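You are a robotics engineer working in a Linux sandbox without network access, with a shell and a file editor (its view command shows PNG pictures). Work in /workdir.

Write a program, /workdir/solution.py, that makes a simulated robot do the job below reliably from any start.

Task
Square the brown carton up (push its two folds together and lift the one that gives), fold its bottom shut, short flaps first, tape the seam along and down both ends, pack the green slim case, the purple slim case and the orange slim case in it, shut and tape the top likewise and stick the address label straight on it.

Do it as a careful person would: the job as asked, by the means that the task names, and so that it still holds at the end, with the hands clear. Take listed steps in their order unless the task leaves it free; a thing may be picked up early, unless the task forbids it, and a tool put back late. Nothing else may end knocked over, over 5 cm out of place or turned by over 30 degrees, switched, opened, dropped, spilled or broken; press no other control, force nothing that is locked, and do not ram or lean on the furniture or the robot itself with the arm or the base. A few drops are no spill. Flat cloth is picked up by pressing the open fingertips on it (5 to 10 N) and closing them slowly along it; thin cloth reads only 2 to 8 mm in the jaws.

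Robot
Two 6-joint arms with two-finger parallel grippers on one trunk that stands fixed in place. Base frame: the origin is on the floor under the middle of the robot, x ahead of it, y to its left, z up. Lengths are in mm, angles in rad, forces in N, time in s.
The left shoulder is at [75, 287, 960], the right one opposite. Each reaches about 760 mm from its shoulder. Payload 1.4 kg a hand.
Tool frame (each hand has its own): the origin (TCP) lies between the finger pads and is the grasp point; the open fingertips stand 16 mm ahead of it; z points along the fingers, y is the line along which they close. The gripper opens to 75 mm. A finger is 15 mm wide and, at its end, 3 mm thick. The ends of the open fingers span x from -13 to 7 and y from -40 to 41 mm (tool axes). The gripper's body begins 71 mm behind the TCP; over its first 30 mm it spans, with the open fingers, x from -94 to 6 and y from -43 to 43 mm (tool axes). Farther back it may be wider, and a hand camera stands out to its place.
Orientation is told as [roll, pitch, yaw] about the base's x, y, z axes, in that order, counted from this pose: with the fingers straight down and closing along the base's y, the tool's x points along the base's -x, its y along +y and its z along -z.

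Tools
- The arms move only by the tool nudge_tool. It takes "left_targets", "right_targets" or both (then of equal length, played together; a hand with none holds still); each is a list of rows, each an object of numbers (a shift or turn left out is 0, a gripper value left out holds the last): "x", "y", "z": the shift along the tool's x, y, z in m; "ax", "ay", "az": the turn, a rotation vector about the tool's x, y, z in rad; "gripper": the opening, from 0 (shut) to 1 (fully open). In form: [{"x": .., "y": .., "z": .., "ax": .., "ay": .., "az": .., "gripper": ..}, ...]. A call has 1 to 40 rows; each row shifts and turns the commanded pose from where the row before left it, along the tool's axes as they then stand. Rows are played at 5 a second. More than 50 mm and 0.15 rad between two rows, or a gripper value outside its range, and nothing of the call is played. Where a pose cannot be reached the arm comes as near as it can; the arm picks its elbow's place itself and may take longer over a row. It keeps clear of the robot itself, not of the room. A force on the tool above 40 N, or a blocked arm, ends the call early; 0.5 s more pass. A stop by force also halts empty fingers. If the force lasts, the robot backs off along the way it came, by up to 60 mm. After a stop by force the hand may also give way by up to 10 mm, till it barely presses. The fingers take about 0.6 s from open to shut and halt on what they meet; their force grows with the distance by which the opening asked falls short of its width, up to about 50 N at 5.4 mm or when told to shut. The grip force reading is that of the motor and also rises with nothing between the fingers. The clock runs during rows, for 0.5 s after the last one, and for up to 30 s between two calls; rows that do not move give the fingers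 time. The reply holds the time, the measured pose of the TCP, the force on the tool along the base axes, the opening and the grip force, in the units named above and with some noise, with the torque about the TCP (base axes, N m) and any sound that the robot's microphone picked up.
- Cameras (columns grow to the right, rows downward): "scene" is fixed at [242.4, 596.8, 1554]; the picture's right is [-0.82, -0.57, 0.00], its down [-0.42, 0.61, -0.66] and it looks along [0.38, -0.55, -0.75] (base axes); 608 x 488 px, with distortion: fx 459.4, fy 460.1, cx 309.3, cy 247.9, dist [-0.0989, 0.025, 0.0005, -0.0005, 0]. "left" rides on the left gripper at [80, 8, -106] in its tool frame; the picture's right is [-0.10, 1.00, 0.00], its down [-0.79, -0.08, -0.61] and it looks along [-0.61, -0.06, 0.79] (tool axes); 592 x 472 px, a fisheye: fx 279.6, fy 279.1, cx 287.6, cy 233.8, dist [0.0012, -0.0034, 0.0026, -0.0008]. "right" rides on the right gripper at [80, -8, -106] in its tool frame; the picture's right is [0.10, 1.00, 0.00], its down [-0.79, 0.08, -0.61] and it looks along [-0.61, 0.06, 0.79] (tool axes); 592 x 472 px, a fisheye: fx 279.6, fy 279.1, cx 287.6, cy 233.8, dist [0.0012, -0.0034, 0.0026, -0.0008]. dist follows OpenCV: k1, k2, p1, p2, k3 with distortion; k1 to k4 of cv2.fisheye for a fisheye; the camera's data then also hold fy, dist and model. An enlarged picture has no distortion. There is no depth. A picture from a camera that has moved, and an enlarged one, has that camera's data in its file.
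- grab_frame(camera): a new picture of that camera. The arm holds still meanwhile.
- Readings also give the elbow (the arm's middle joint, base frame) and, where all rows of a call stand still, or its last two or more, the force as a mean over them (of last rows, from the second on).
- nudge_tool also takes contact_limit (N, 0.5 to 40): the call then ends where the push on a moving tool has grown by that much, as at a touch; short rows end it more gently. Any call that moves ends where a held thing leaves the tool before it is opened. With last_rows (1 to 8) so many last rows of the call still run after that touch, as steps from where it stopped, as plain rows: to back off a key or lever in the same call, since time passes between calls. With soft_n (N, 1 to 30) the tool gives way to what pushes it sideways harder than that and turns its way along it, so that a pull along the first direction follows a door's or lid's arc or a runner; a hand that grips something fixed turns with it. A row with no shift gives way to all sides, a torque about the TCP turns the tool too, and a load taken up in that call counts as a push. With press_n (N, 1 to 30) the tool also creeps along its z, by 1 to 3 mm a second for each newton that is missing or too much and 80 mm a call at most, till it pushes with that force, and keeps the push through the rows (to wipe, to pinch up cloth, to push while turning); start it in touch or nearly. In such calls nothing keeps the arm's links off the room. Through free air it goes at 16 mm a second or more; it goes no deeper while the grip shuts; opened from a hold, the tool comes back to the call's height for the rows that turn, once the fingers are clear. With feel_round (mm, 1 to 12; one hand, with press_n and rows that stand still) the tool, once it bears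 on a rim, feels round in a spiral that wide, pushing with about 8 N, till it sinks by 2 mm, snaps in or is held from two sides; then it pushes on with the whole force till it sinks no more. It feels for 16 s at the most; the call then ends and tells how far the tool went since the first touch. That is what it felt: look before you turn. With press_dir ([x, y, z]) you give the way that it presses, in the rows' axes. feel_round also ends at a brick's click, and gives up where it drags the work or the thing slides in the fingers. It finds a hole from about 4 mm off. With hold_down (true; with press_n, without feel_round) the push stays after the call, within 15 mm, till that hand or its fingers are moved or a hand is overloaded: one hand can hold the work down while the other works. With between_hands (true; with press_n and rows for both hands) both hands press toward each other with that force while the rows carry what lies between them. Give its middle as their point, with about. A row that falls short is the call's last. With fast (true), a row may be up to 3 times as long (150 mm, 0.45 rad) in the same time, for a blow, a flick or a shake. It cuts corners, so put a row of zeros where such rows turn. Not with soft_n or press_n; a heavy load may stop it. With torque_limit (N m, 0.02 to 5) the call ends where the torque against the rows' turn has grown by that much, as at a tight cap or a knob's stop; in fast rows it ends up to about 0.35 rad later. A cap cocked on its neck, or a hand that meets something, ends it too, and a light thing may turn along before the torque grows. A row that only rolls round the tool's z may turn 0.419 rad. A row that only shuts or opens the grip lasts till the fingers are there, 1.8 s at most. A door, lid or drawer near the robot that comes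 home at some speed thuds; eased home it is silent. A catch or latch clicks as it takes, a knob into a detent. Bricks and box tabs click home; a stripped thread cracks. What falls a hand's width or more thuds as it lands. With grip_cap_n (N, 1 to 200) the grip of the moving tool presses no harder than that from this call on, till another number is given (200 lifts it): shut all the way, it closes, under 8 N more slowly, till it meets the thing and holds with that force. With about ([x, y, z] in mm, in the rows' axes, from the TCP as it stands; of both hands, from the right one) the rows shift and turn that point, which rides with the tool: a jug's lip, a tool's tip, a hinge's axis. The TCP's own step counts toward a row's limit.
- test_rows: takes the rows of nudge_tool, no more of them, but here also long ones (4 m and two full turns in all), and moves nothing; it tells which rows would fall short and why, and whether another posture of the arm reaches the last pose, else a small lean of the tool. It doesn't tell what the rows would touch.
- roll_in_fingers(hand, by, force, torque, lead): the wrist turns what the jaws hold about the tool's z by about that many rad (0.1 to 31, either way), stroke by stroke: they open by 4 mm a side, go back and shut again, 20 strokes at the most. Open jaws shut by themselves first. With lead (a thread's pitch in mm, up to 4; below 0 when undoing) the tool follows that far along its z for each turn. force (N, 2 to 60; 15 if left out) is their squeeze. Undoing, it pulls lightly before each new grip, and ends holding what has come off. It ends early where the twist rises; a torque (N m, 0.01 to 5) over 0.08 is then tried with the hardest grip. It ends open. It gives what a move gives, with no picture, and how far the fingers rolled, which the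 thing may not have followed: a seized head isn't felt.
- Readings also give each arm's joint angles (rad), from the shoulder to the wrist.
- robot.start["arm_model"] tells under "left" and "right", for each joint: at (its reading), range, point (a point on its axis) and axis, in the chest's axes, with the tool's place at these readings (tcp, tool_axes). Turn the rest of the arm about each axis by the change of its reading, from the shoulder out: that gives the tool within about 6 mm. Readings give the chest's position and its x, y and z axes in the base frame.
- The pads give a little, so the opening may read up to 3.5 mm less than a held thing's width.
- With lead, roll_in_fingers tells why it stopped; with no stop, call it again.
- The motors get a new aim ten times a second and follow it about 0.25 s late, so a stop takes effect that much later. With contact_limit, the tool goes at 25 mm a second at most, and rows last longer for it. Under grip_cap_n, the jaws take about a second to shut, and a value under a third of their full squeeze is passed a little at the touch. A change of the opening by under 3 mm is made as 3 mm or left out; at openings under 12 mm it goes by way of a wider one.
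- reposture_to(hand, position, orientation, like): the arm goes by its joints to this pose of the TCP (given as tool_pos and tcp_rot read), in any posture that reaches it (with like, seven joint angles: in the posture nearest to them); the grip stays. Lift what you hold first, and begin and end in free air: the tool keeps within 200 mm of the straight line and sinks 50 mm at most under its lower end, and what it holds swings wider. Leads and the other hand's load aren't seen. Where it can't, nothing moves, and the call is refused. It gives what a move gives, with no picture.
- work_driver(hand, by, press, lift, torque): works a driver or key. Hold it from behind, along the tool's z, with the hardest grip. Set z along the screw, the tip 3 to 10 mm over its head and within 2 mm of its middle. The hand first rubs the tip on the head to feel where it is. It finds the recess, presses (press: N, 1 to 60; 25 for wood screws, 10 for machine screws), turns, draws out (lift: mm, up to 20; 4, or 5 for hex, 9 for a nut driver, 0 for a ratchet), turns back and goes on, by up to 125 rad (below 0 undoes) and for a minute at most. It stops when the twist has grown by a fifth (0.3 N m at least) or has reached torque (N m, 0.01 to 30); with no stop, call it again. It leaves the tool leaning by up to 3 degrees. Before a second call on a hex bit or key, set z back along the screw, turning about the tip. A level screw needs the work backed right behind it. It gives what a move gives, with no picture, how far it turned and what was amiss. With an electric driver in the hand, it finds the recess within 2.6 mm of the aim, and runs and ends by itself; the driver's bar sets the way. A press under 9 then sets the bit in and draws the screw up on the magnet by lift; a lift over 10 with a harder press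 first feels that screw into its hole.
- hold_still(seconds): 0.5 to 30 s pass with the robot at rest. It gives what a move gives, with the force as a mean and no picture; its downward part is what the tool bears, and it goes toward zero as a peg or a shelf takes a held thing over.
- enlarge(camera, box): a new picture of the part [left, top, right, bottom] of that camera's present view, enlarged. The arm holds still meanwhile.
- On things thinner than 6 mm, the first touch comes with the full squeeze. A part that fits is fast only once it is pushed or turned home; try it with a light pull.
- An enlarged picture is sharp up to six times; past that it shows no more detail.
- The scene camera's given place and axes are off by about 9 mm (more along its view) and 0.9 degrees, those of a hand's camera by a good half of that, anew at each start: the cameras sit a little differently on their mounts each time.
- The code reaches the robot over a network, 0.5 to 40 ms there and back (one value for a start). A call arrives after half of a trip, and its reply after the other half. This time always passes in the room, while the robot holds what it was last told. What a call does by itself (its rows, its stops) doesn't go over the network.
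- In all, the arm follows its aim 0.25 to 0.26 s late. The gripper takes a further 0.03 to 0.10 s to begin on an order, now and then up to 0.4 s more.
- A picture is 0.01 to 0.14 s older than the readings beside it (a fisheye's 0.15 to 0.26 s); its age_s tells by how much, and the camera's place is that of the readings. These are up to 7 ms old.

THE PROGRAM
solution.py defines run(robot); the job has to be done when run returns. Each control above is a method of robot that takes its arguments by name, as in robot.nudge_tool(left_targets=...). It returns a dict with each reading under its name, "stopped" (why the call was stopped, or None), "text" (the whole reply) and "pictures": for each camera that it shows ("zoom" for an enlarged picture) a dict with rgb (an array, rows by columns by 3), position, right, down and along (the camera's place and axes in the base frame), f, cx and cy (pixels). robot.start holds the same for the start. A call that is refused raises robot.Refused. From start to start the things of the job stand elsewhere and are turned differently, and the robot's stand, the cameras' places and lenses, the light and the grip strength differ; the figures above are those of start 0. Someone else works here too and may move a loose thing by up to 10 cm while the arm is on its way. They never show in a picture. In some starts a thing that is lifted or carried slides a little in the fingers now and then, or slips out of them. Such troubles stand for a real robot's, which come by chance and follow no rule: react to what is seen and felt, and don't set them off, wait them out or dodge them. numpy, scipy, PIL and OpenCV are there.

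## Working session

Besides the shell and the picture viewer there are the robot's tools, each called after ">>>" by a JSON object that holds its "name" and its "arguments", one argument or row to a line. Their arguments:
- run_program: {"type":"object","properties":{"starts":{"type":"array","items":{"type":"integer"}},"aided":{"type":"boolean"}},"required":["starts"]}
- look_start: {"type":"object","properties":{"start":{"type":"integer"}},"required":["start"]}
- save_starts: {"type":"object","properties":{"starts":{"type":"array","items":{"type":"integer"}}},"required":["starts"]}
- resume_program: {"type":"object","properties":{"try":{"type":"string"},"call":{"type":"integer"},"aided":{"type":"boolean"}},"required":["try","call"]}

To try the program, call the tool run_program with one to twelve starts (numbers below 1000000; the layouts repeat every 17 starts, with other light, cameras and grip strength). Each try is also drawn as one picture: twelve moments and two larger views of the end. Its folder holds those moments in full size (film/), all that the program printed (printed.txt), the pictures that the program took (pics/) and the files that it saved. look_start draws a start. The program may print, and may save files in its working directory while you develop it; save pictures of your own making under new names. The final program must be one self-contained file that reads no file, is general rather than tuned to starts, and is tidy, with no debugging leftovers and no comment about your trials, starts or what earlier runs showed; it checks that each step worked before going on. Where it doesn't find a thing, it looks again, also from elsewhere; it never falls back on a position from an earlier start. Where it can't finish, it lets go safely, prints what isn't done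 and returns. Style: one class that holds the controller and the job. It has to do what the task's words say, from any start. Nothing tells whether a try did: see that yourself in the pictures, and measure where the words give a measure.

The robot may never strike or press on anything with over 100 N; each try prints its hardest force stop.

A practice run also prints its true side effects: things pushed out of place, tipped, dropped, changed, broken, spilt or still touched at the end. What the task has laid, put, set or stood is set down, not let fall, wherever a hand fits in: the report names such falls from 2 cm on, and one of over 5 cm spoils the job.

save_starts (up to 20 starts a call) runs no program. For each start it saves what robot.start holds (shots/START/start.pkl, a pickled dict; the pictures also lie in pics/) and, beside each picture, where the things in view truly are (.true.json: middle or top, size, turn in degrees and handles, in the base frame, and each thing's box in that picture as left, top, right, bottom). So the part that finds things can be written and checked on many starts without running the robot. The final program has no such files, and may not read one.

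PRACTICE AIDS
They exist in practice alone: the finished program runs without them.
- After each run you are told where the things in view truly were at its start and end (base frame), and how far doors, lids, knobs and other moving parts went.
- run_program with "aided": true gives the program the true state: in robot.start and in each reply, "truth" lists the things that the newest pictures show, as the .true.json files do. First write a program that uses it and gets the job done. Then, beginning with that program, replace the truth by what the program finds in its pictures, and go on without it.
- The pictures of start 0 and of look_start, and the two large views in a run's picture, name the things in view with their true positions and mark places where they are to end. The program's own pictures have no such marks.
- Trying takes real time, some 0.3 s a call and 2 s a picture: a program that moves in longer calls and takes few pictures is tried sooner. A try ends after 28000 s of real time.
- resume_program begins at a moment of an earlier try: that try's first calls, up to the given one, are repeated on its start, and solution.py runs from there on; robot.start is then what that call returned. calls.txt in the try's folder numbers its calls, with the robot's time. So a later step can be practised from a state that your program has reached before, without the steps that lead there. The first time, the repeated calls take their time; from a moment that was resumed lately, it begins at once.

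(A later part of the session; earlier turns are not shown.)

View /workdir/runs/138_start143/film.png

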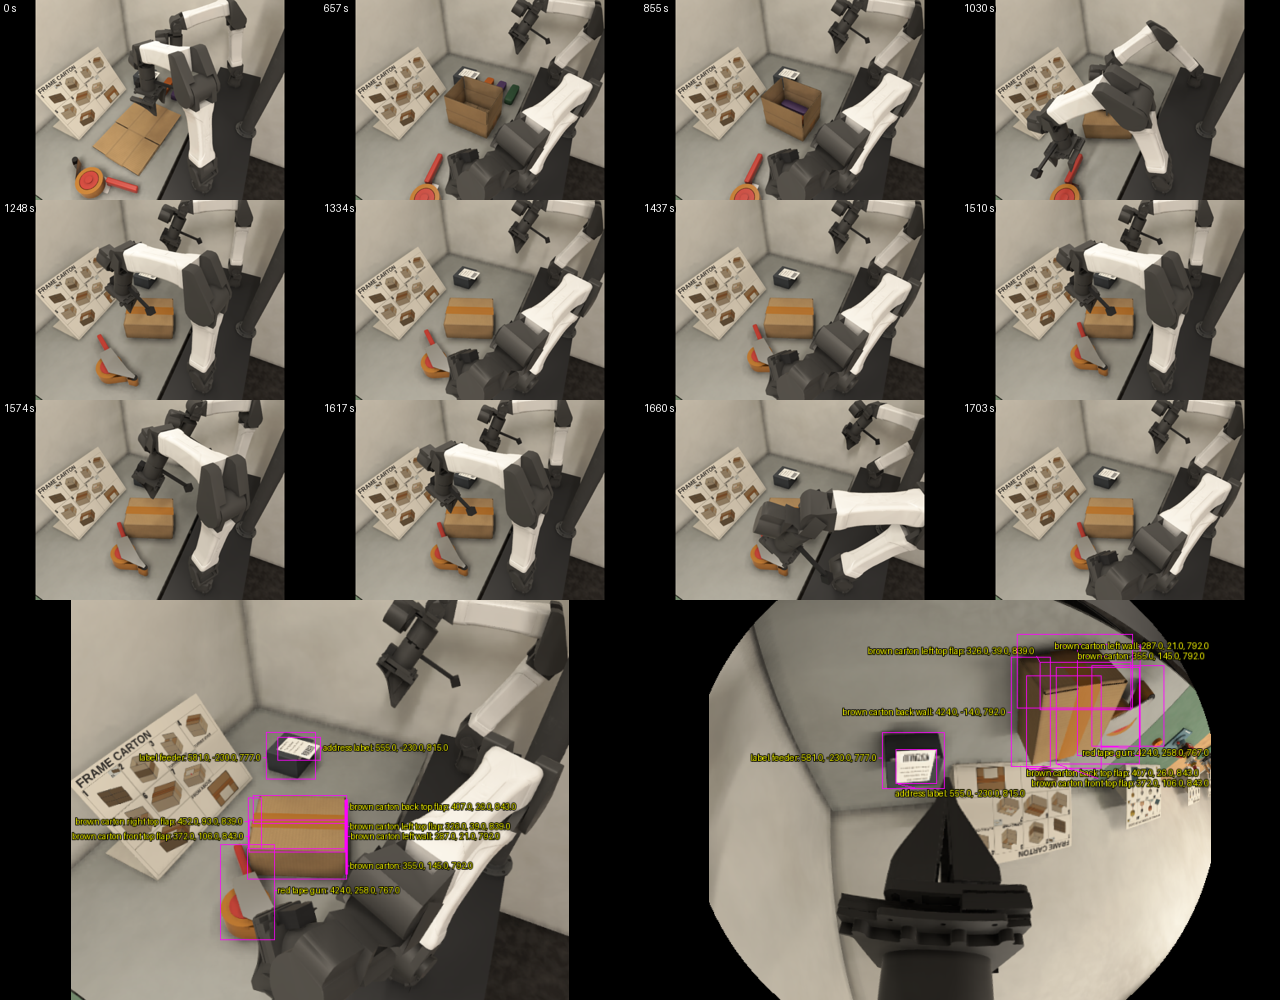

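```bash
cd /workdir; ls; wc -l src/*.py; cat src/8_tape.py
```

```text
core.py
dev
log.txt
pics
runs
shots
solution.py
src
src129
src136
src138
start0
   141 src/0_geometry.py
   143 src/1_vision.py
   260 src/2_shapes.py
   324 src/4_motion.py
    91 src/5_find.py
   257 src/6_open.py
    95 src/7_close.py
   237 src/8_tape.py
   242 src/90_pack.py
   120 src/91_label.py
    71 src/92_job.py
  1981 total

    # ---- Taping ----

    @staticmethod
    def on_handle(place, along, height=0., grip=None, lean=None):
        """The left hand on the lying gun's handle: its camera toward the head, or else away from it and leaned back."""
        origin, ahead, _ = axes_of(place)
        R = leaned(ahead) if lean is None else leaned(-ahead, -lean * ahead)
        return Aim(origin + along * ahead + UP * (25 + height), R, ZERO, grip=grip)

    def take_gun(self, along, lean=None):
        """Grips the lying gun's handle and tells where the gun lay."""

        def find():
            return np.r_[self.find('tape gun', ('scene', 'left'))[:2], self.table, self.places['tape gun'][3]]

        place = self.come_to(find, lambda found: {'left': self.on_handle(found, along, 110, 60, lean)})
        self.straddle('left', *(self.on_handle(place, along, height, 60, lean) for height in (35, 0)), 'tape gun')
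        self.grip(['left'], 0)
        self.require(17 < self.opening('left') < 27, 'the hand missed the handle of the tape gun')
        return place

    def slide_gun(self, goal):
        """Slides the gun on the table to another place and heading."""
        for _ in range(3):
            place = self.find('tape gun')
            if length(place[:2] - goal[:2]) < 25 and abs(place[3] - goal[3]) < 10:
                return
            goal = np.r_[goal[:2], self.table, goal[3]]
            along, lean = max(((20, 0), (0, 0), (-20, 0), (-40, 0), (-20, 15), (-30, 30)), key=lambda hold: min(
                .1, *(self.slack('left', self.on_handle(end, hold[0], 35, lean=hold[1])) for end in (place, goal))))
            place = self.take_gun(along, lean)
            self.go('left', *(self.on_handle(place + share * (goal - place), along, 2, lean=lean) for share in (.33, .67, 1)),
                    step=12, swing=4)
            self.settle('left', within=4)
            self.let_gun_go(goal)
        raise RuntimeError('the tape gun could not be slid into place')

    def let_gun_go(self, place):
        self.places['tape gun'], self.held['left'] = place, None
        self.aim_here('left')
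        self.grip(['left'], 60)
        self.go('left', shifted(self.aim['left'], 110 * UP))
        self.park('left')

    def gun_rest(self):
        """Where the gun lies between uses, turned so that the left hand can take it head first."""
        return vec(self.work[0] + 10, 335, self.table, 100)

    def turn_gun(self):
        self.slide_gun(self.gun_rest())

    def fetch_gun(self):
        place = self.take_gun(46)
        self.held['left'], self.roller_at, self.aside = 'tape gun', ROLLER, self.lane
        self.go('left', self.on_handle(place, 46, 130), step=15)

    def lay_gun_down(self):
        place = self.gun_rest()
        self.go('left', self.on_handle(place, 46, 170), by_joints=True)
        self.go('left', self.on_handle(place, 46, 25), step=15)
        self.held['left'] = None
        self.go('left', self.on_handle(place, 46, 0), step=6)
        self.let_gun_go(place)

    def check_gun(self):
        """Sees by its hub how the gun sits in the fingers, and so where its roller is."""
        shot = dict(self.look('left'), screens=[], arms={})
        p, R = forward('left', self.joints('left'))
        slid, quality = fit([shot], 'red', lambda *slid: [(HUB + slid) @ R.T + p], ZERO, (4, 2, 4), 70)
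        self.require(quality > .8 and (abs(slid) < (25, 10, 15)).all(), 'the tape gun slipped in the fingers')
        aim, self.roller_at = self.aim['left'], ROLLER + slid * (1, 0, .7)
        self.aim['left'] = shifted(aim, aim.R @ (self.roller_at - aim.at), at=self.roller_at)

    def roller(self, along, high, lean=0., aside=0.):
        """The gun's roller at this place over the seam, its handle leaning ahead by `lean`, which draws it to the left."""
        middle, u, v = self.box()
        x = -UP * cos(lean) - u * sin(lean)
        return Aim(middle + along * u + (self.aside + aside - 3 - lean / 16) * v + UP * (52.5 + high),
                   np.column_stack([x, cross(-v, x), -v]), self.roller_at)

    def gun_aside(self):
        """The way to a pause beside the carton. It ends upward, or the gun's sag would read as a blocked arm."""
        return [self.roller(-100, high, aside=110) for high in (55, 75)]

    def roll(self, aim, normal, force):
        """Rolls on to the aim, pressing on the face with this outward normal, and tells whether tape unrolled."""
        here, drag, heard = self.point('left'), self.push('left'), len(self.sounds)
        self.require(abs((here - aim.p) @ normal) < 32, 'the roller lost the carton')
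        v = self.box()[2]
        way = cross(v, normal)
        drag = way * np.clip(.9 * drag @ way, -4, 4) + v * np.clip(.9 * drag @ v, -3, 1.5)
        self.aim['left'] = shifted(self.aim['left'], normal * ((here - self.aim['left'].p) @ normal))
        self.move(shifted(aim, normal * ((here - aim.p) @ normal), force=drag - force * normal),
                  self.braced(.8 * force * normal), step=8, swing=3.5)
        return self.unrolled(heard)

    def unrolled(self, since):
        return any('rip' in sound for sound in self.sounds[since:])

    def lay(self, normal, force, *stations):
        """Rolls through the stations; where the tape stays silent, goes back and tries a little to either side."""
        last = 0
        for self.aside in self.aside + vec(0, -9, 9):
            since = self.roller(*stations[last]).p
            for i in range(last, len(stations)):
                if self.roll(self.roller(*stations[i]), normal, force):
                    last, since = i, self.point('left')
                elif length(cross(self.point('left') - since, normal)) > 24:
                    break
            else:
                return
            for station in stations[i], stations[max(last - 1, 0)]:
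                self.roll(self.roller(*station), normal, 2)
            last = max(last - 1, 0)
        raise RuntimeError('the tape did not take')

    def braced(self, against=ZERO):
        return shifted(self.aim['right'], force=self.aim['right'].force * UP + against * (1, 1, 0))

    def on_carton(self, hand):
        """The hand's point along the seam, across it and over the top."""
        middle, u, v = self.box()
        return (self.point(hand) - middle - 52.5 * UP) @ np.column_stack([u, v, UP])

    def tape_near_end(self):
        """Rolls up the near end and onto the top. That is one move, since at rest there the sag reads as a blocked arm."""
        u = self.box()[1]
        self.go('left', *self.gun_aside(), by_joints=True)
        self.check_gun()
        for self.aside, entry in zip(self.aside + vec(0, -9, 9), (70, 0, 0)):
            stations = ((-155, -20, 0), (-148, -62, 0), (-146, -62, 0), (-133, -62, 1),
                        *((-121, high, 7) for high in (-62, -62, *range(-62, -11, 5), -11)), (-121, -11, 1), (-125, 40, 0), (-90, 40, 0))
            way = [self.roller(-155, 40, aside=entry),
                   *(shifted(self.roller(along, high), force=push * u) for along, high, push in stations),
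                   self.roller(-90, 20), shifted(self.roller(-90, 14), force=-2 * UP)]
            heard = len(self.sounds)
            self.move(way, [self.braced(-.8 * aim.force) for aim in way], step=30)
            if self.unrolled(heard):
                return
        raise RuntimeError('the tape did not take')

    def tape_seam(self):
        """Rolls along the seam; the right hand makes way once the tape holds the flaps."""
        _, u, v = self.box()
        self.check_gun()
        self.roll(self.roller(-90, 12), UP, 4)
        self.lay(UP, 8, (-90, 12), (-74, 12), (-58, 12), (-56, 12))
        self.lift_off('right', by=40 * UP - 130 * v + 15 * u)
        self.lay(UP, 9, *((along, 12) for along in range(-50, 31, 20)), (50, 12, 10), (65, 12, 26), (78, 12, 42), (88, 12, 52))
        self.lane = .7 * self.aside
        self.hook()

    def hook(self):
        """Sets both fingers of the right hand over the near edge, as a stop for the carton."""

        def over_edge(height, grip):
            middle, u, _ = self.box()
            return self.roomiest('right', [Aim(middle - 113.5 * u + (52.5 + height) * UP, leaned(-u, -pitch * u),
                                               HEEL + 24 * SKID, grip=grip) for pitch in range(0, 30, 5)], .1)

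        self.go('right', shifted(over_edge(60, 0), -70 * self.box()[2]), over_edge(60, 0), rest=2)
        self.places['carton'] = (self.places['carton'] + self.find_carton(SHUT, cameras=('right',))) / 2
        self.go('right', over_edge(40, 64), over_edge(15, 64), step=12)
        self.touch({'right': over_edge(10, 64)}, -UP, 6, 34)

    def tape_far_end(self):
        """Rolls over the far edge and down that end, where leaning the gun back cuts the tape."""
        u = self.box()[1]
        self.check_gun()
        for along in range(96, 140, 5):
            if self.on_carton('left')[2] > 0:
                self.roll(self.roller(along, 12, 52), UP, 9)
        self.aside -= 8
        self.go('left', self.roller(142, -36, 52), step=6)
        self.settle('left', within=3)
        self.touch({'left': self.roller(132, -36, 52)}, -u, 3, 34)
        for self.aside in self.aside + vec(0, -10, 10):
            if any(self.roll(self.roller(125, high, 52), u, 8) for high in range(-36, -3, 4) if self.on_carton('left')[2] < -15):
                break
            self.roll(self.roller(125, -36, 52), u, 2)
        self.lay(u, 8, *((125, high, 52) for high in (-30, -40, -50, -62)))
        for lean in (45, 38, 30):
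            self.roll(self.roller(125, -62, lean), u, 5)

    def leave_far_end(self):
        v = self.box()[2]
        self.move([self.roller(160, -55, 40), self.roller(175, 30, 5)], self.braced())
        self.lift_off('right', by=80 * UP - 60 * v)
        self.park('right')
        self.go('left', self.roller(0, 70), *self.gun_aside())

    def look_down(self, top, shots=()):
        """These pictures and more, the last one from the right hand, till the seam of the carton's top shows in them."""
        _, u, v = self.box()
        for aside in (90, 110):
            self.go('right', Aim(top - aside * v - 20 * u + (aside - 20) * UP, leaned(v - .6 * u)), by_joints=True, rest=2)
            shots = [*shots, *self.looks(('scene', 'right'))]
            self.park('right')
            if len(tape_shown(shots, top, u, v)[1]) > 6:
                return shots
        raise RuntimeError('the top of the carton does not show')

    def check_tape(self):
        """Looks at the seam and at both ends, and tells whether all of them are taped."""
        self.find_carton(SHUT)
        middle, u, v = self.box()
        top, shots = middle + 52.5 * UP, []
        for hand in HANDS:
            out = SIDE[hand] * (u + .5 * v)
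            aim = Aim(top + SIDE[hand] * (130 * u + 100 * v) + 20 * UP, leaned(out, 10 * SIDE[hand] * v))
            self.go(hand, shifted(aim, 60 * UP), by_joints=True)
            self.go(hand, aim, rest=2)
            shots.append(self.look(hand))
            self.retreat(hand)
            self.park(hand)
        return all(len(face) > 1 and face.min() > .15 for face in tape_shown(self.look_down(top, shots), top, u, v))

    def seal(self):
        """Folds the upper flaps shut and tapes them, from whatever state they are in."""
        self.turn_gun()
        left, right = self.find_carton(OPEN, (60, 60, 0, 0), (88, 88, 47, 47), SHUT)[7:]
        if min(left, right) > 75 and self.check_tape():
            return
        if max(left, right) < 25:
            self.bring(self.work)
            self.fold_short_flaps()
        self.bring(self.work)
        self.fold_last_flap()
        self.hold_seam()
        self.fetch_gun()
        self.tape_near_end()
        self.tape_seam()
        self.tape_far_end()
        self.leave_far_end()
        self.lay_gun_down()
        self.require(self.check_tape(), 'the tape has a gap')
```

```bash
cd /workdir; cat src/91_label.py; cat src/92_job.py
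```

```text
    # ---- Labelling ----

    @staticmethod
    def pinch(p, ahead, pitch, grip=None):
        """The right hand's fingertips at p, one above the other, pointing ahead and down by `pitch`."""
        z, x = ahead * cos(pitch) - UP * sin(pitch), cross(ahead, UP)
        return Aim(p, np.column_stack([x, cross(z, x), z]), grip=grip)

    def at_feeder(self, back, up, pitch=20, grip=None):
        """The right hand at the end of the label that stands out from its feeder."""
        middle, ahead, _ = axes_of(self.places['address label'])
        middle[2] = self.table + 75 + up
        return self.pinch(middle - (42 + back) * ahead, ahead, pitch, grip)

    def on_label(self, along, aside, height):
        middle, u, v = self.box()
        return Aim(middle + along * u + (43 + aside) * v + (52.5 + height) * UP, leaned(v, 15 * v - 8 * u), grip=0)

    def clear_feeder(self):
        """Slides the carton to the left if it stands where the right hand has to be to take the label."""

        def room(aside):
            parcel = self.places['carton'][:4] + (0, aside, 0, 0)
            return min(0, *(self.clearance('right', self.at_feeder(*stage, 30), parcel=parcel) for stage in ((35, 8, 25), (0, 0, 20))))

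        if aside := max(range(0, int(max(195 - self.places['carton'][1], 1)), 25), key=room):
            self.slide_gun(self.gun_home)
            self.bring(self.places['carton'][[0, 1, 3]] + (0, aside + 12, 0), 20)

    def take_label(self):
        """Pinches the label's free end and peels it off."""
        self.come_to(lambda: self.find('address label'), lambda _: {'right': self.at_feeder(40, 60, 45, 30)})
        self.go('right', self.at_feeder(35, 8, 25))
        self.settle('right', within=2)
        self.go('right', self.at_feeder(0, 0), step=10)
        self.settle('right', within=2)
        self.grip(['right'], 0)
        self.held['right'] = 'address label'
        self.go('right', *(self.at_feeder(*stage) for stage in ((0, 12), (5, 40, 25), (15, 80, 30), (25, 130, 30))), step=8)

    def put_label_back(self):
        self.go('right', self.at_feeder(0, 130, 30), by_joints=True)
        self.go('right', self.at_feeder(0, 50, 25), self.at_feeder(0, 4), step=8)
        self.grip(['right'], 20)
        self.go('right', self.at_feeder(40, 4), self.at_feeder(40, 130, 45), step=10)

    def label_in_fingers(self):
        """How far the label is shifted and twisted in the fingers."""
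        p, R = forward('right', self.joints('right'))

        def see(shots):
            shots = [dict(shot, screens=[]) for shot in shots]
            for some in shots, shots[:1], shots[1:]:
                sits, quality = fit(some, 'white', lambda *sits: [held_label(*sits) @ R.T + p], ZERO, (4, 4, 3), 110)
                if quality > .55:
                    return sits

        sits = self.search(see, ('scene', 'left'))
        if sits is None:
            self.held['right'] = None
            raise RuntimeError('the label is not in the fingers')
        return sits

    def lay_label(self):
        """Lays the label along the seam on the left flap, far end first."""
        aside = along = twist = 0.

        def over_place(back, height, grip=None):
            middle, u, v = self.box()
            aim = self.pinch(middle - (42 + back) * u + 43 * v + (52.5 + height) * UP, u, 30, grip)
            return aim._replace(R=aim.R @ turn(Y, -twist), at=TIP + (aside, 0, along))

        self.find_carton(SHUT, cameras=('scene', 'left'))
        self.go('right', shifted(over_place(0, 115), -130 * self.box()[2]), over_place(0, 95))
        self.find_carton(cameras=('scene', 'left'))
        self.go('left', self.on_label(120, -40, 125), by_joints=True, rest=2)
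        aside, along, twist = self.label_in_fingers()
        self.go('right', over_place(-12, 80))
        self.settle('right', within=1.5)
        self.go('right', over_place(-14, 58), over_place(-4, 35), over_place(0, 14), step=8)
        self.go('left', self.on_label(35, 30, 70), by_joints=True)
        self.touch({'left': self.on_label(35, 0, 10)}, -UP, 6)
        self.go('right', over_place(0, 19, 14), rest=4)
        self.held['right'], self.labelled = None, True
        self.go('right', over_place(15, 16), over_place(40, 16), step=6)
        self.go('right', over_place(50, 60), shifted(over_place(30, 120), -120 * self.box()[2]))
        self.lift_off('left')
        self.park('right')

    def press_label(self):
        """Presses the label down all over, from its middle line outward."""
        self.go('left', self.on_label(35, 0, 60), by_joints=True)
        self.touch({'left': self.on_label(35, 0, 10)}, -UP, 6)
        top = self.on_carton('left')[2]
        self.lift_off('left', by=15 * UP)
        for aside, way in (0, -1), (-26, 1), (26, -1):
            dabs = [self.on_label(way * along, aside, top) for along in (-45, -22, 0, 22, 45)]
            self.go('left', *(shifted(dab, up * UP, force=-force * UP) for dab in dabs
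                              for up, force in ((12, 0), (0, 0), (0, 7), (0, 7), (0, 0), (12, 0))), step=12)
        self.retreat('left')
        self.park('left')

    def label_is_on(self):
        """Looks whether the label lies on the carton's top, in line with its edges."""
        shots, carton, (middle, _, v) = self.looks(), self.places['carton'], self.box()
        place, quality = fit(shots, 'white', label_shape, np.r_[middle + 43 * v - 22.5 * UP, carton[3]], (10, 10, 0, 3), 130)
        shots = [dict(shot, screens=label_shape(*place)) for shot in shots]
        carton, shown = fit(shots, 'card', standing_shape, carton, STANDING_STEPS, 290)
        middle, u, v = axes_of(carton)
        on_top = (abs((place[:3] - middle) @ np.c_[u, v]) < (56, 54)).all()
        return min(quality, shown) > .6 and on_top and abs(place[3] - carton[3]) < 8

    def label(self):
        if not self.labelled:
            self.clear_feeder()
            self.take_label()
            self.lay_label()
        self.press_label()
        self.require(self.label_is_on(), 'the label does not lie straight on the carton')

    # ---- The job ----

    def let_go(self):
        """Sets down or releases what the hands hold, and takes them clear."""
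        self.call('hold_still', seconds=1)
        for hand in HANDS:
            if self.opening(hand) < 12 and self.held[hand] != 'address label':
                self.held[hand] = None
        ways = {hand: [Aim(self.point(hand), self.aim[hand].R, self.aim[hand].at,
                           grip=None if self.held[hand] else self.opening(hand) + 12)] for hand in HANDS}
        upright = self.held['left'] and self.aim['left'].R[2, 0] < -.4
        if self.held['left']:
            rise = np.clip(self.box()[0][2] + 150 - self.point('left', ROLLER)[2], 0, 200 if upright else 40)
            aside = upright * max(110 - self.on_carton('left')[1], 0) * self.box()[2]
            ways['left'] += [shifted(ways['left'][0], by) for by in (rise * UP, rise * UP + aside)]
        self.move(**ways, step=15, rest=4)
        if 'carton' in self.places and tuple(self.places['carton'][4:7]) == (90, 0, 0):
            self.leave_carton()
        if self.held['left']:
            self.retreat('right')
            self.park('right')
            if upright:
                self.go('left', *self.gun_aside())
            self.regain_command('left')
            self.lay_gun_down()
        self.retreat('right')
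        self.retreat('left')
        self.park('left')
        if self.held['right'] in CASES:
            self.put_case_back(self.held['right'])
        elif self.held['right']:
            self.put_label_back()
        self.held['right'] = None
        self.park('right')

    def attempt(self, step, tries=6):
        """Does a step, and after each trouble lets go and begins it anew. Tells whether it got done."""
        for _ in range(tries):
            try:
                step()
                return True
            except TROUBLES as trouble:
                print(f'Trouble: {trouble}.')
            for _ in range(3):
                try:
                    self.let_go()
                    break
                except TROUBLES as trouble:
                    print(f'Trouble in letting go: {trouble}.')
        return False

    def steps(self):
        return {'calibrating the cameras': self.calibrate, 'finding the things': self.take_stock,
                'squaring the carton up': self.set_up, 'shutting and taping the bottom': self.seal,
                'turning the carton over': self.set_upright, 'packing the cases': self.pack,
                'shutting and taping the top': self.seal, 'sticking the label on': self.label}

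    def run(self):
        undone = self.steps()
        for name, step in self.steps().items():
            if not self.attempt(step):
                break
            del undone[name]
        if self.gun_home is not None and not self.attempt(lambda: self.slide_gun(self.gun_home)):
            undone['putting the tape gun back'] = None
        print('Not done: ' + ', '.join(undone) + '.' if undone else 'The carton is packed, taped and labelled.')


def run(robot):
    CartonJob(robot).run()
```

```bash
cd /workdir; cat src/5_find.py; cat src/2_shapes.py; ls runs | tail -20; ls runs/*138* | head -50
```

```text
    # ---- Finding things ----

    def looks(self, cameras=CAMERAS):
        return [self.look(camera) for camera in cameras]

    def search(self, see, cameras=CAMERAS, shots=None):
        """What `see` makes of these cameras' pictures. While that is None, their hands look from elsewhere."""
        found = see(shots or self.looks(cameras))
        if found is not None or 'scene' not in cameras:
            return found
        free = [hand for hand in HANDS if hand in cameras]
        before = {hand: self.aim[hand] for hand in free}
        self.retreat(*free)
        above = {hand: self.aim[hand] for hand in free}
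        for degrees in LOOKOUTS[:len(free) + 1]:
            if found is None:
                self.move(**{hand: self.posture(hand, degrees, None) for hand in free}, by_joints=True, rest=2)
                found = see(self.looks(cameras))
        self.together(above, by_joints=True)
        self.together(before)
        return found

    def spot(self, name, shots, near=None):
        """Place and heading of a thing on the table, or None if these pictures do not show it."""
        kind, shape, size, height, radius = THINGS[name]
        shots = [dict(shot, screens=shot['screens'] + self.screens) for shot in shots]
        centre, reach = (vec(500, 100, 0), 560) if near is None else (vec(*near[:2], 0), radius + 110)
        guess = sweep(shots, kind, size, centre + UP * (self.table + height), reach) - (0, 0, height, 0)
        flips = (0,) if shape is not gun_shape else (0, 180) if near is None else (180 * (cos(guess[3] - near[3]) < 0),)
        starts = [guess + (0, 0, 0, flip) for flip in flips] + [near] * (shape is gun_shape and near is not None)
        fits = [fit(shots, kind, shape, np.r_[start[:2], self.table, start[3]], (6, 6, 2 * (len(shots) > 1), 3), radius)
                for start in starts]
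        fits = [(place, quality, leftover(shots, kind, shape(*place), radius)) for place, quality in fits]
        place, quality, left = max(fits, key=lambda found: found[1] - found[2])
        least, most = (.7, .12) if len(shots) == 1 else {'card': (.5, np.inf), 'white': (.35, .3)}.get(kind, (.5, .3))
        plain = quality > least and left < most
        return place if plain and abs(place[2] - self.table) < 25 else None

    def find(self, name, cameras=CAMERAS, shots=None):
        """Where a thing lies now. It is sought where it lay before, and then all over the table.

        For what is to be gripped, the camera of a hand close by counts first, since it shares that hand's errors.
        """

        def see(pictures):
            near = self.places.get(name)
            alone = [[shot] for shot in pictures if name in ('tape gun', *CASES)]
            close = [shots for shots in alone if near is not None and length(shots[0]['place'] - near[:3]) < 310]
            trials = [(shots, near) for shots in (*close, pictures)] + [(pictures, None)] * (near is not None)
            for trial in trials + [(shots, near) for shots in alone]:
                if (found := self.spot(name, *trial)) is not None:
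                    return found

        place = self.search(see, cameras, shots)
        self.require(place is not None, f'the {name} was not found')
        self.places[name] = place
        return place

    def retreat(self, *hands, height=300):
        """Lifts these hands straight up till they pass over all that stands on the table."""
        for hand in hands:
            self.aim_here(hand)
        low = {hand: self.table + height - self.point(hand)[2] for hand in hands}
        if any(rise > 0 for rise in low.values()):
            self.move(**{hand: shifted(self.aim[hand], UP * rise) for hand, rise in low.items() if rise > 0})

    def come_to(self, find, hover):
        """Takes the hands to hover(place) and looks again, till the thing is still where they went."""
        place = find()
        for _ in range(4):
            self.move(**hover(place), by_joints=True, rest=2)
            earlier, place = place, find()
            if length(place[:2] - earlier[:2]) < 15:
                return place
        raise RuntimeError('a thing kept moving')

    def match(self, shape, guesses, steps, shots):
        """The values of the carton's shape near one of the guesses, or None if the pictures show no such shape."""
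        fits = [fit(shots, 'card', shape, guess, steps, 290) for guess in guesses]
        fits = [(values, quality, leftover(shots, 'card', shape(*values), 290)) for values, quality in fits]
        values, quality, left = max(fits, key=lambda found: found[1] - 2 * found[2])
        if quality < .85 - .05 * len(self.packed) or left > .06:
            return None
        self.screens = shape(*values)
        return values

    def follow(self, shape, guesses, steps, cameras=CAMERAS):
        values = self.search(lambda shots: self.match(shape, guesses, steps, shots), cameras)
        self.require(values is not None, 'the carton is not as it should be')
        return values


def ramp(values, zero, one):
    return np.clip((values - zero) / (one - zero), 0, 1)


def table_colour(shot):
    """The commonest colourless shade on the table in this picture."""
    where = project(shot, block(np.arange(360, 640, 8), np.arange(-380, 580, 8), (TABLE,))).round().astype(int)
    where = where[((where >= 0) & (where < shot['rgb'].shape[1::-1])).all(1)]
    where = where[~hidden(shot, 5)[where[:, 1], where[:, 0]]]
    colours = np.log(cv2.blur(shot['rgb'], (3, 3))[where[:, 1], where[:, 0]] + 3.)
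    colours = colours[colours[:, 1] > np.percentile(colours[:, 1], 80) - .45]
    warmth = colours[:, 0] - colours[:, 2]
    return np.median(colours[warmth < np.percentile(warmth, 15) + .12], 0)


def likeness(shot, kind):
    """Per pixel: 1 where it has the colour of `kind`, -1 where it has not, 0 where the picture cannot tell."""
    raw = cv2.GaussianBlur(shot['rgb'].astype(np.float32), (0, 0), .8)
    red, green, blue = np.moveaxis(np.log(raw + 3) - shot['table'], 2, 0)
    a, b = red - green, green - blue
    lit = ramp(np.maximum(red, green), -1.5, -1.1)
    if kind == 'card':
        match = (2 * ramp(b, .07, .23) * ramp(a, -.05, .05) - 1) * ramp(a, .6, .5) * lit
    elif kind == 'red':
        match = 2 * ramp(a - b, .2, .45) * ramp(a, .25, .45) * ramp(b, -.25, -.15) * lit - 1
    elif kind == 'orange':
        match = 2 * ramp(a, .3, .5) * np.maximum(ramp(a - .6 * b, .1, .25), ramp(a, .56, .62)) * ramp(b, .15, .3) - 1
    elif kind == 'green':
        match = 2 * ramp(a, -.08, -.22) * ramp(green, -.1, -.3) - 1
    elif kind == 'purple':
        match = 2 * ramp(b, -.1, -.3) * ramp(a, 0, .08) - 1
    elif kind == 'dark':
        match = ramp(np.maximum(red, green), -.15, -.4)
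    else:
        brightest = np.clip(np.log(250) - shot['table'][2], .08, .32)
        white = ramp(blue, .38 * brightest, brightest) * ramp(abs(b), .25, .15)
        match = 2 * cv2.morphologyEx(white, cv2.MORPH_CLOSE, np.ones((7, 7))) - 1
    return (match * ~hidden(shot, 3) * (raw.max(2) > 6)).astype(np.float32)


def sample(shot, image, points):
    """The image's values at a grid of points in the room; 0 outside the picture."""
    ahead = (points - shot['place']) @ shot['axes'][:, 2] > .3 * np.linalg.norm(points - shot['place'], axis=-1)
    return cv2.remap(image, project(shot, points).astype(np.float32), None, cv2.INTER_LINEAR) * ahead.astype(np.float32)


def plane(centre, u, v, half_u, half_v, step):
    a, b = np.meshgrid(np.arange(-half_u, half_u + 1, step), np.arange(-half_v, half_v + 1, step))
    return centre + a[..., None] * u + b[..., None] * v


def sweep(shots, kind, size, centre, reach):
    """Middle and heading of the level rectangle near `centre` that best shows the colour, with none of it around.

    What is white has to be framed by the dark feeder as well.
    """
    maps = [likeness(shot, kind) for shot in shots]
    frames = [(kind == 'white') * likeness(shot, 'dark') / 2 - np.maximum(image, 0) for shot, image in zip(shots, maps)]
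    inner, outer = (tuple(side // 4 + rim | 1 for side in size) for rim in (0, 10))
    best = []
    for angle in range(-90, 90, 6):
        grid = plane(centre, *turn(UP, angle)[:, :2].T, reach, reach, 4)
        votes, frame = (sum(sample(shot, image, grid) for shot, image in zip(shots, images)) for images in (maps, frames))
        within, around = (cv2.boxFilter(frame, -1, box, normalize=False) for box in (inner, outer))
        score = cv2.blur(votes, inner) + (around - within) / (np.prod(outer) - np.prod(inner))
        score[(grid[..., 0] < 190) & (abs(grid[..., 1]) < 480)] = -9
        best.append((score.max(), *grid.reshape(-1, 3)[score.argmax()], angle))
    return np.array(max(best)[1:])


def window(shot, kind, centre, radius):
    """The colour's likeness as a lens without distortion would see it round `centre`, and that lens."""
    ahead = unit(centre - shot['place'])
    right = unit(cross(shot['axes'][:, 1], ahead))
    axes = np.column_stack([right, cross(ahead, right), ahead])
    distance = max(length(centre - shot['place']), .7 * radius)
    grid = plane(shot['place'] + distance * ahead, right, axes[:, 1], radius, radius, radius / 200)[:401, :401]
    return sample(shot, likeness(shot, kind), grid), shot['place'], axes, 200 * distance / radius


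def outline(view, parts):
    image, place, axes, focal = view
    mask = np.zeros(image.shape, np.uint8)
    for part in parts:
        local = (part - place) @ axes
        corners = 200 + focal * local[:, :2] / np.maximum(local[:, 2:], 20)
        cv2.fillConvexPoly(mask, cv2.convexHull((16 * corners).astype(np.int32)), 1, cv2.LINE_8, 4)
    return mask


def fit(shots, kind, shape, start, steps, radius):
    """The values near `start` for which the convex parts of shape(*values) best cover the colour in all pictures.

    Also gives the share of the shape that shows the colour, from -1 to 1, in the pictures that see it.
    """
    views = [window(shot, kind, np.vstack(shape(*start)).mean(0), radius) for shot in shots]

    def score(values):
        parts = shape(*values)
        return sum(np.vdot(view[0], outline(view, parts)) for view in views)

    values, best = np.array(start, float), score(start)
    for scale in .5 ** np.arange(6):
        for _ in range(12):
            before = values
            for step in np.diag(steps)[np.nonzero(steps)] * scale:
                for trial in (values + step, values - step):
                    if (found := score(trial)) > best + 30 * scale:
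                        values, best = trial, found
                        break
            if values is before:
                break
    masks = [outline(view, shape(*values)) for view in views]
    seen = sum(np.vdot(abs(view[0]), mask) for view, mask in zip(views, masks))
    return values, best / max(seen, .25 * max(mask.sum() for mask in masks), 1)


def lying(points, x, y, z, angle):
    """Points of a thing's own frame, for that thing at this place and heading."""
    return points @ turn(UP, angle).T + vec(x, y, z)


def axes_of(place):
    """A thing's origin, and the level directions along and across its heading."""
    return vec(*place[:3]), *turn(UP, place[3])[:, :2].T


def disc(x, y, radius, zs):
    return np.array([(x + radius * cos(t), y + radius * sin(t), z) for t in range(0, 360, 20) for z in zs])


def carton_panels(centre, u, v, w, upper=(0, 0, 0, 0), lower=(0, 0, 0, 0)):
    """Walls and flaps of the carton, whose axis is w; the flaps' angles are those at +u, -u, +v and -v."""
    panels = []
    walls = ((u, 113, v, 88, 47), (-u, 113, v, 88, 47), (v, 88, u, 113, 50.5), (-v, 88, u, 113, 50.5))
    for (out, away, along, half, high), *angles in zip(walls, upper, lower):
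        edge = centre + out * away + np.outer((-1, 1), along) * half
        hinge = centre + out * away + np.outer((-1, 1), along) * (half - 9)
        panels.append(np.vstack([edge + w * high, edge - w * high]))
        for end, angle in zip((w, -w), angles):
            panels.append(np.vstack([hinge + end * high, hinge + end * (high + 86 * cos(angle)) - out * 86 * sin(angle)]))
    return panels


def flat_shape(*place):
    return [lying(block((-135.5, 135.5), (-194, 194), (1, 10)), *place)]


def tube_shape(x, y, z, angle, lower, lean, left, right):
    """The carton lying on a short wall, open toward the robot, its long walls leaning to the left by `lean`."""
    foot, ahead, v = axes_of((x, y, z, angle))
    u = UP * cos(lean) + v * sin(lean)
    return carton_panels(foot + 113 * u, u, v, -ahead, (0, 0, left, right), (lower,) * 4)


def standing_shape(x, y, z, angle, lower, *upper):
    """The carton with its axis upright, z being the height of its walls' middle."""
    middle, u, v = axes_of((x, y, z, angle))
    return carton_panels(middle, u, v, UP, upper, (lower,) * 4)


def case_shape(*place):
    halves = (77, 18, 11), (69, 26, 11), (69, 18, 19), (73.5, 22.5, 15.5)
    return [lying(np.vstack([block((-a, a), (-b, b), (19 - c, 19 + c)) for a, b, c in halves]), *place)]


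def gun_shape(*place):
    """The tape gun's red parts, handle and hub; its origin is under the handle's middle and it heads for its roller."""
    return [lying(block((-62, 62), (-11, 11), (17, 41)), *place), lying(disc(126, 25, 37, (55, 57)), *place)]


def label_shape(*place):
    return [lying(block((-57, 57), (-38, 38), (75,)), *place)]


def held_case(along, deep, pitch):
    """A case in the fingers, in the tool's frame; its values are zero where it lies as it was meant to be gripped."""
    return case_shape(-22, 0, -22, 0)[0] @ turn(Y, pitch).T + TIP + (along, 0, deep)


def held_label(aside, along, twist):
    """The label as it droops from the fingers, in the tool's frame."""
    return block((-38, 38), (0,), (-15, 99)) @ (turn(Y, twist) @ turn(X, -9)).T + TIP + (aside, 0, along)


# Colour, shape, size and height of the patch to search for, and the radius that holds the thing.
THINGS = {'flat carton': ('card', flat_shape, (271, 386), 8, 280), 'tape gun': ('red', gun_shape, (124, 24), 35, 190),
          'address label': ('white', label_shape, (114, 76), 75, 110),
          **{colour + ' case': (colour, case_shape, (150, 50), 25, 130) for colour in ('green', 'purple', 'orange')}}
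CASES = ('green case', 'purple case', 'orange case')
# The corners of the boxes that hold each thing, in its own frame.
BOXES = {'carton': [((-114, -89, -137), (114, 89, 137))], 'parcel': [((-114, -89, -53), (114, 89, 53))],
         'flat carton': [((-136, -194, 0), (136, 194, 40))], 'address label': [((-57, -60, 0), (86, 60, 80))],
         'tape gun': [((-62, -12, 0), (70, 12, 42)), ((70, -50, 0), (245, 80, 58))],
         **dict.fromkeys(CASES, [((-77, -26, 0), (77, 26, 38))])}
OPEN, SHUT = (0, 0, 0, 0), (90, 90, 90, 90)
TUBE_STEPS, STANDING_STEPS = (30, 30, 0, 5, 0, 5, 5, 5), (20, 20, 0, 4, 0, 0, 0, 4, 4)


def room_from(points):
    """How far to the left these points reach into the part of the table that both hands can work on."""
    return points[points[:, 0] < 570, 1].max(initial=-130)


def leftover(shots, kind, parts, radius):
    """How much of the colour shows just outside these parts, as a share of what shows inside."""
    outside = inside = 0
    for shot in shots:
        view = window(shot, kind, np.vstack(parts).mean(0), radius)
        mask = outline(view, parts)
        rim = cv2.dilate(mask, np.ones((41, 41))) - cv2.dilate(mask, np.ones((7, 7)))
        outside += (view[0][rim > 0] > .5).sum()
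        inside += (view[0][mask > 0] > .5).sum()
    return outside / max(inside, 1)


def tape_shown(shots, top, u, v):
    """For the near end, the seam and the far end: how much warmer or shinier than the card beside it each seen bit is.

    The ends are seen aslant, so the tape is sought a little to either side on them.
    """
    down_the_end = [-depth * UP + aside * v for depth in (12, 26, 40) for aside in (0, 15, -15)]
    faces = (-u, -UP, down_the_end), (UP, u, [along * u for along in range(-100, 101, 20)]), (u, -UP, down_the_end)
    shown = [{} for _ in faces]
    for shot in shots:
        colours = cv2.split(np.log(cv2.blur(shot['rgb'], (3, 3)) + np.float32(3)) - np.float32(shot['table']))
        free = np.float32(~hidden(shot, 3))
        for bits, (out, along, places) in zip(shown, faces):
            for place in places:
                centre, bit = top + 113.5 * u * (out @ u) + place, round(place @ along)
                grids = [plane(centre + aside * v, along, v, 3, 10, 2) for aside in (0, 48, -48)]
                middle, *sides = (vec(*(np.median(sample(shot, image, grid)) for image in colours), sample(shot, free, grid).mean())
                                  for grid in grids)
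                sides = [side for side in sides if side[3] > .8 and side[0] - side[2] > .15]
                if sides and middle[3] > .8 and unit(shot['place'] - centre) @ out > .2 + .4 * out[2]:
                    red, green, blue, _ = middle - np.mean(sides, 0)
                    bits[bit] = max(bits.get(bit, -1), red + max(-blue, red - green))
    return [np.array(list(bits.values())) for bits in shown]


# How the fingers' sloping edge meets each flap as it folds: the flap's angle, the offset along its hinge, the edge's
# rise, swing and roll, the flap's distance from the fingertips, and the downward force.
FOLDS = {'far': ((0, -10, 11, 15, 10, 34, 9), (12, -10, 11, 15, 10, 32, 9), (45, -10, 11, 15, 10, 26, 7),
                 (75, -10, 14, 15, 10, 22, 5), (90, -10, 32, 13, 9, 22, 5), (120, -10, 47, 9, 6, 22, 5)),
         'near': ((0, -12, 12, 18, -18, 34, 9), (12, -12, 12, 18, -18, 32, 9), (45, -12, 13, 18, -18, 26, 7),
                  (70, -12, 17, 18, -18, 22, 5), (85, -12, 22, 18, -18, 22, 6), (110, -12, 22, 18, -18, 22, 10)),
         'left': ((0, 0, 13, 0, 18, 32, 11), (12, 0, 13, 0, 18, 32, 11), (30, 5, 13, 0, 15, 30, 9),
                  (50, 10, 13, 0, 12, 28, 9), (90, 20, 13, 0, 7, 24, 12)),
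         'right': ((0, 60, -14, 0, 14, 22, 8), (20, 60, -14, 0, 14, 22, 9), (40, 60, -6, 0, 12, 22, 9),
                   (90, 40, 14, 0, 8, 18, 6))}
SKID, HEEL = unit((-45, 0, -49)), vec(-5, 0, 16)
# The tape gun in the left hand: its roller and its hub.
ROLLER, HUB = vec(186.5, 34.5, 0), disc(80, -25, 37, (-31,))
# The convex parts of each held thing, in the tool's frame.
HELD = {'tape gun': [block((-108, 16), (-11, 11), (-16, 8)), np.vstack([disc(80, -25, 56, (-33, 25)), disc(186, 30, 16, (-33, 25))])],
        'address label': [held_label(0, 0, 0)], **dict.fromkeys(CASES, [block((-101, 57), (-27, 27), (-7, 33))])}
# The weight of each held thing, and its centre in the tool's frame.
WEIGHTS = {'tape gun': (4.3, vec(75, -15, 0)), **dict.fromkeys(CASES, (.6, vec(-22, 0, 12)))}
136_start132
136_start133
136_start134
136_start135
136_start136
137_start134
137_start216
137_start219
138_start137
138_start138
138_start139
138_start140
138_start141
138_start142
138_start143
138_start144
138_start145
138_start146
138_start147
138_start148
runs/138_start137:
calls.txt
film
film.png
pics
printed.txt
solution.py

runs/138_start138:
calls.txt
film
film.png
pics
printed.txt
solution.py

runs/138_start139:
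calls.txt
film
film.png
pics
printed.txt
solution.py

runs/138_start140:
calls.txt
film
film.png
pics
printed.txt
solution.py

runs/138_start141:
calls.txt
film
film.png
pics
printed.txt
solution.py

runs/138_start142:
calls.txt
film
film.png
pics
printed.txt
solution.py

runs/138_start143:
calls.txt
```

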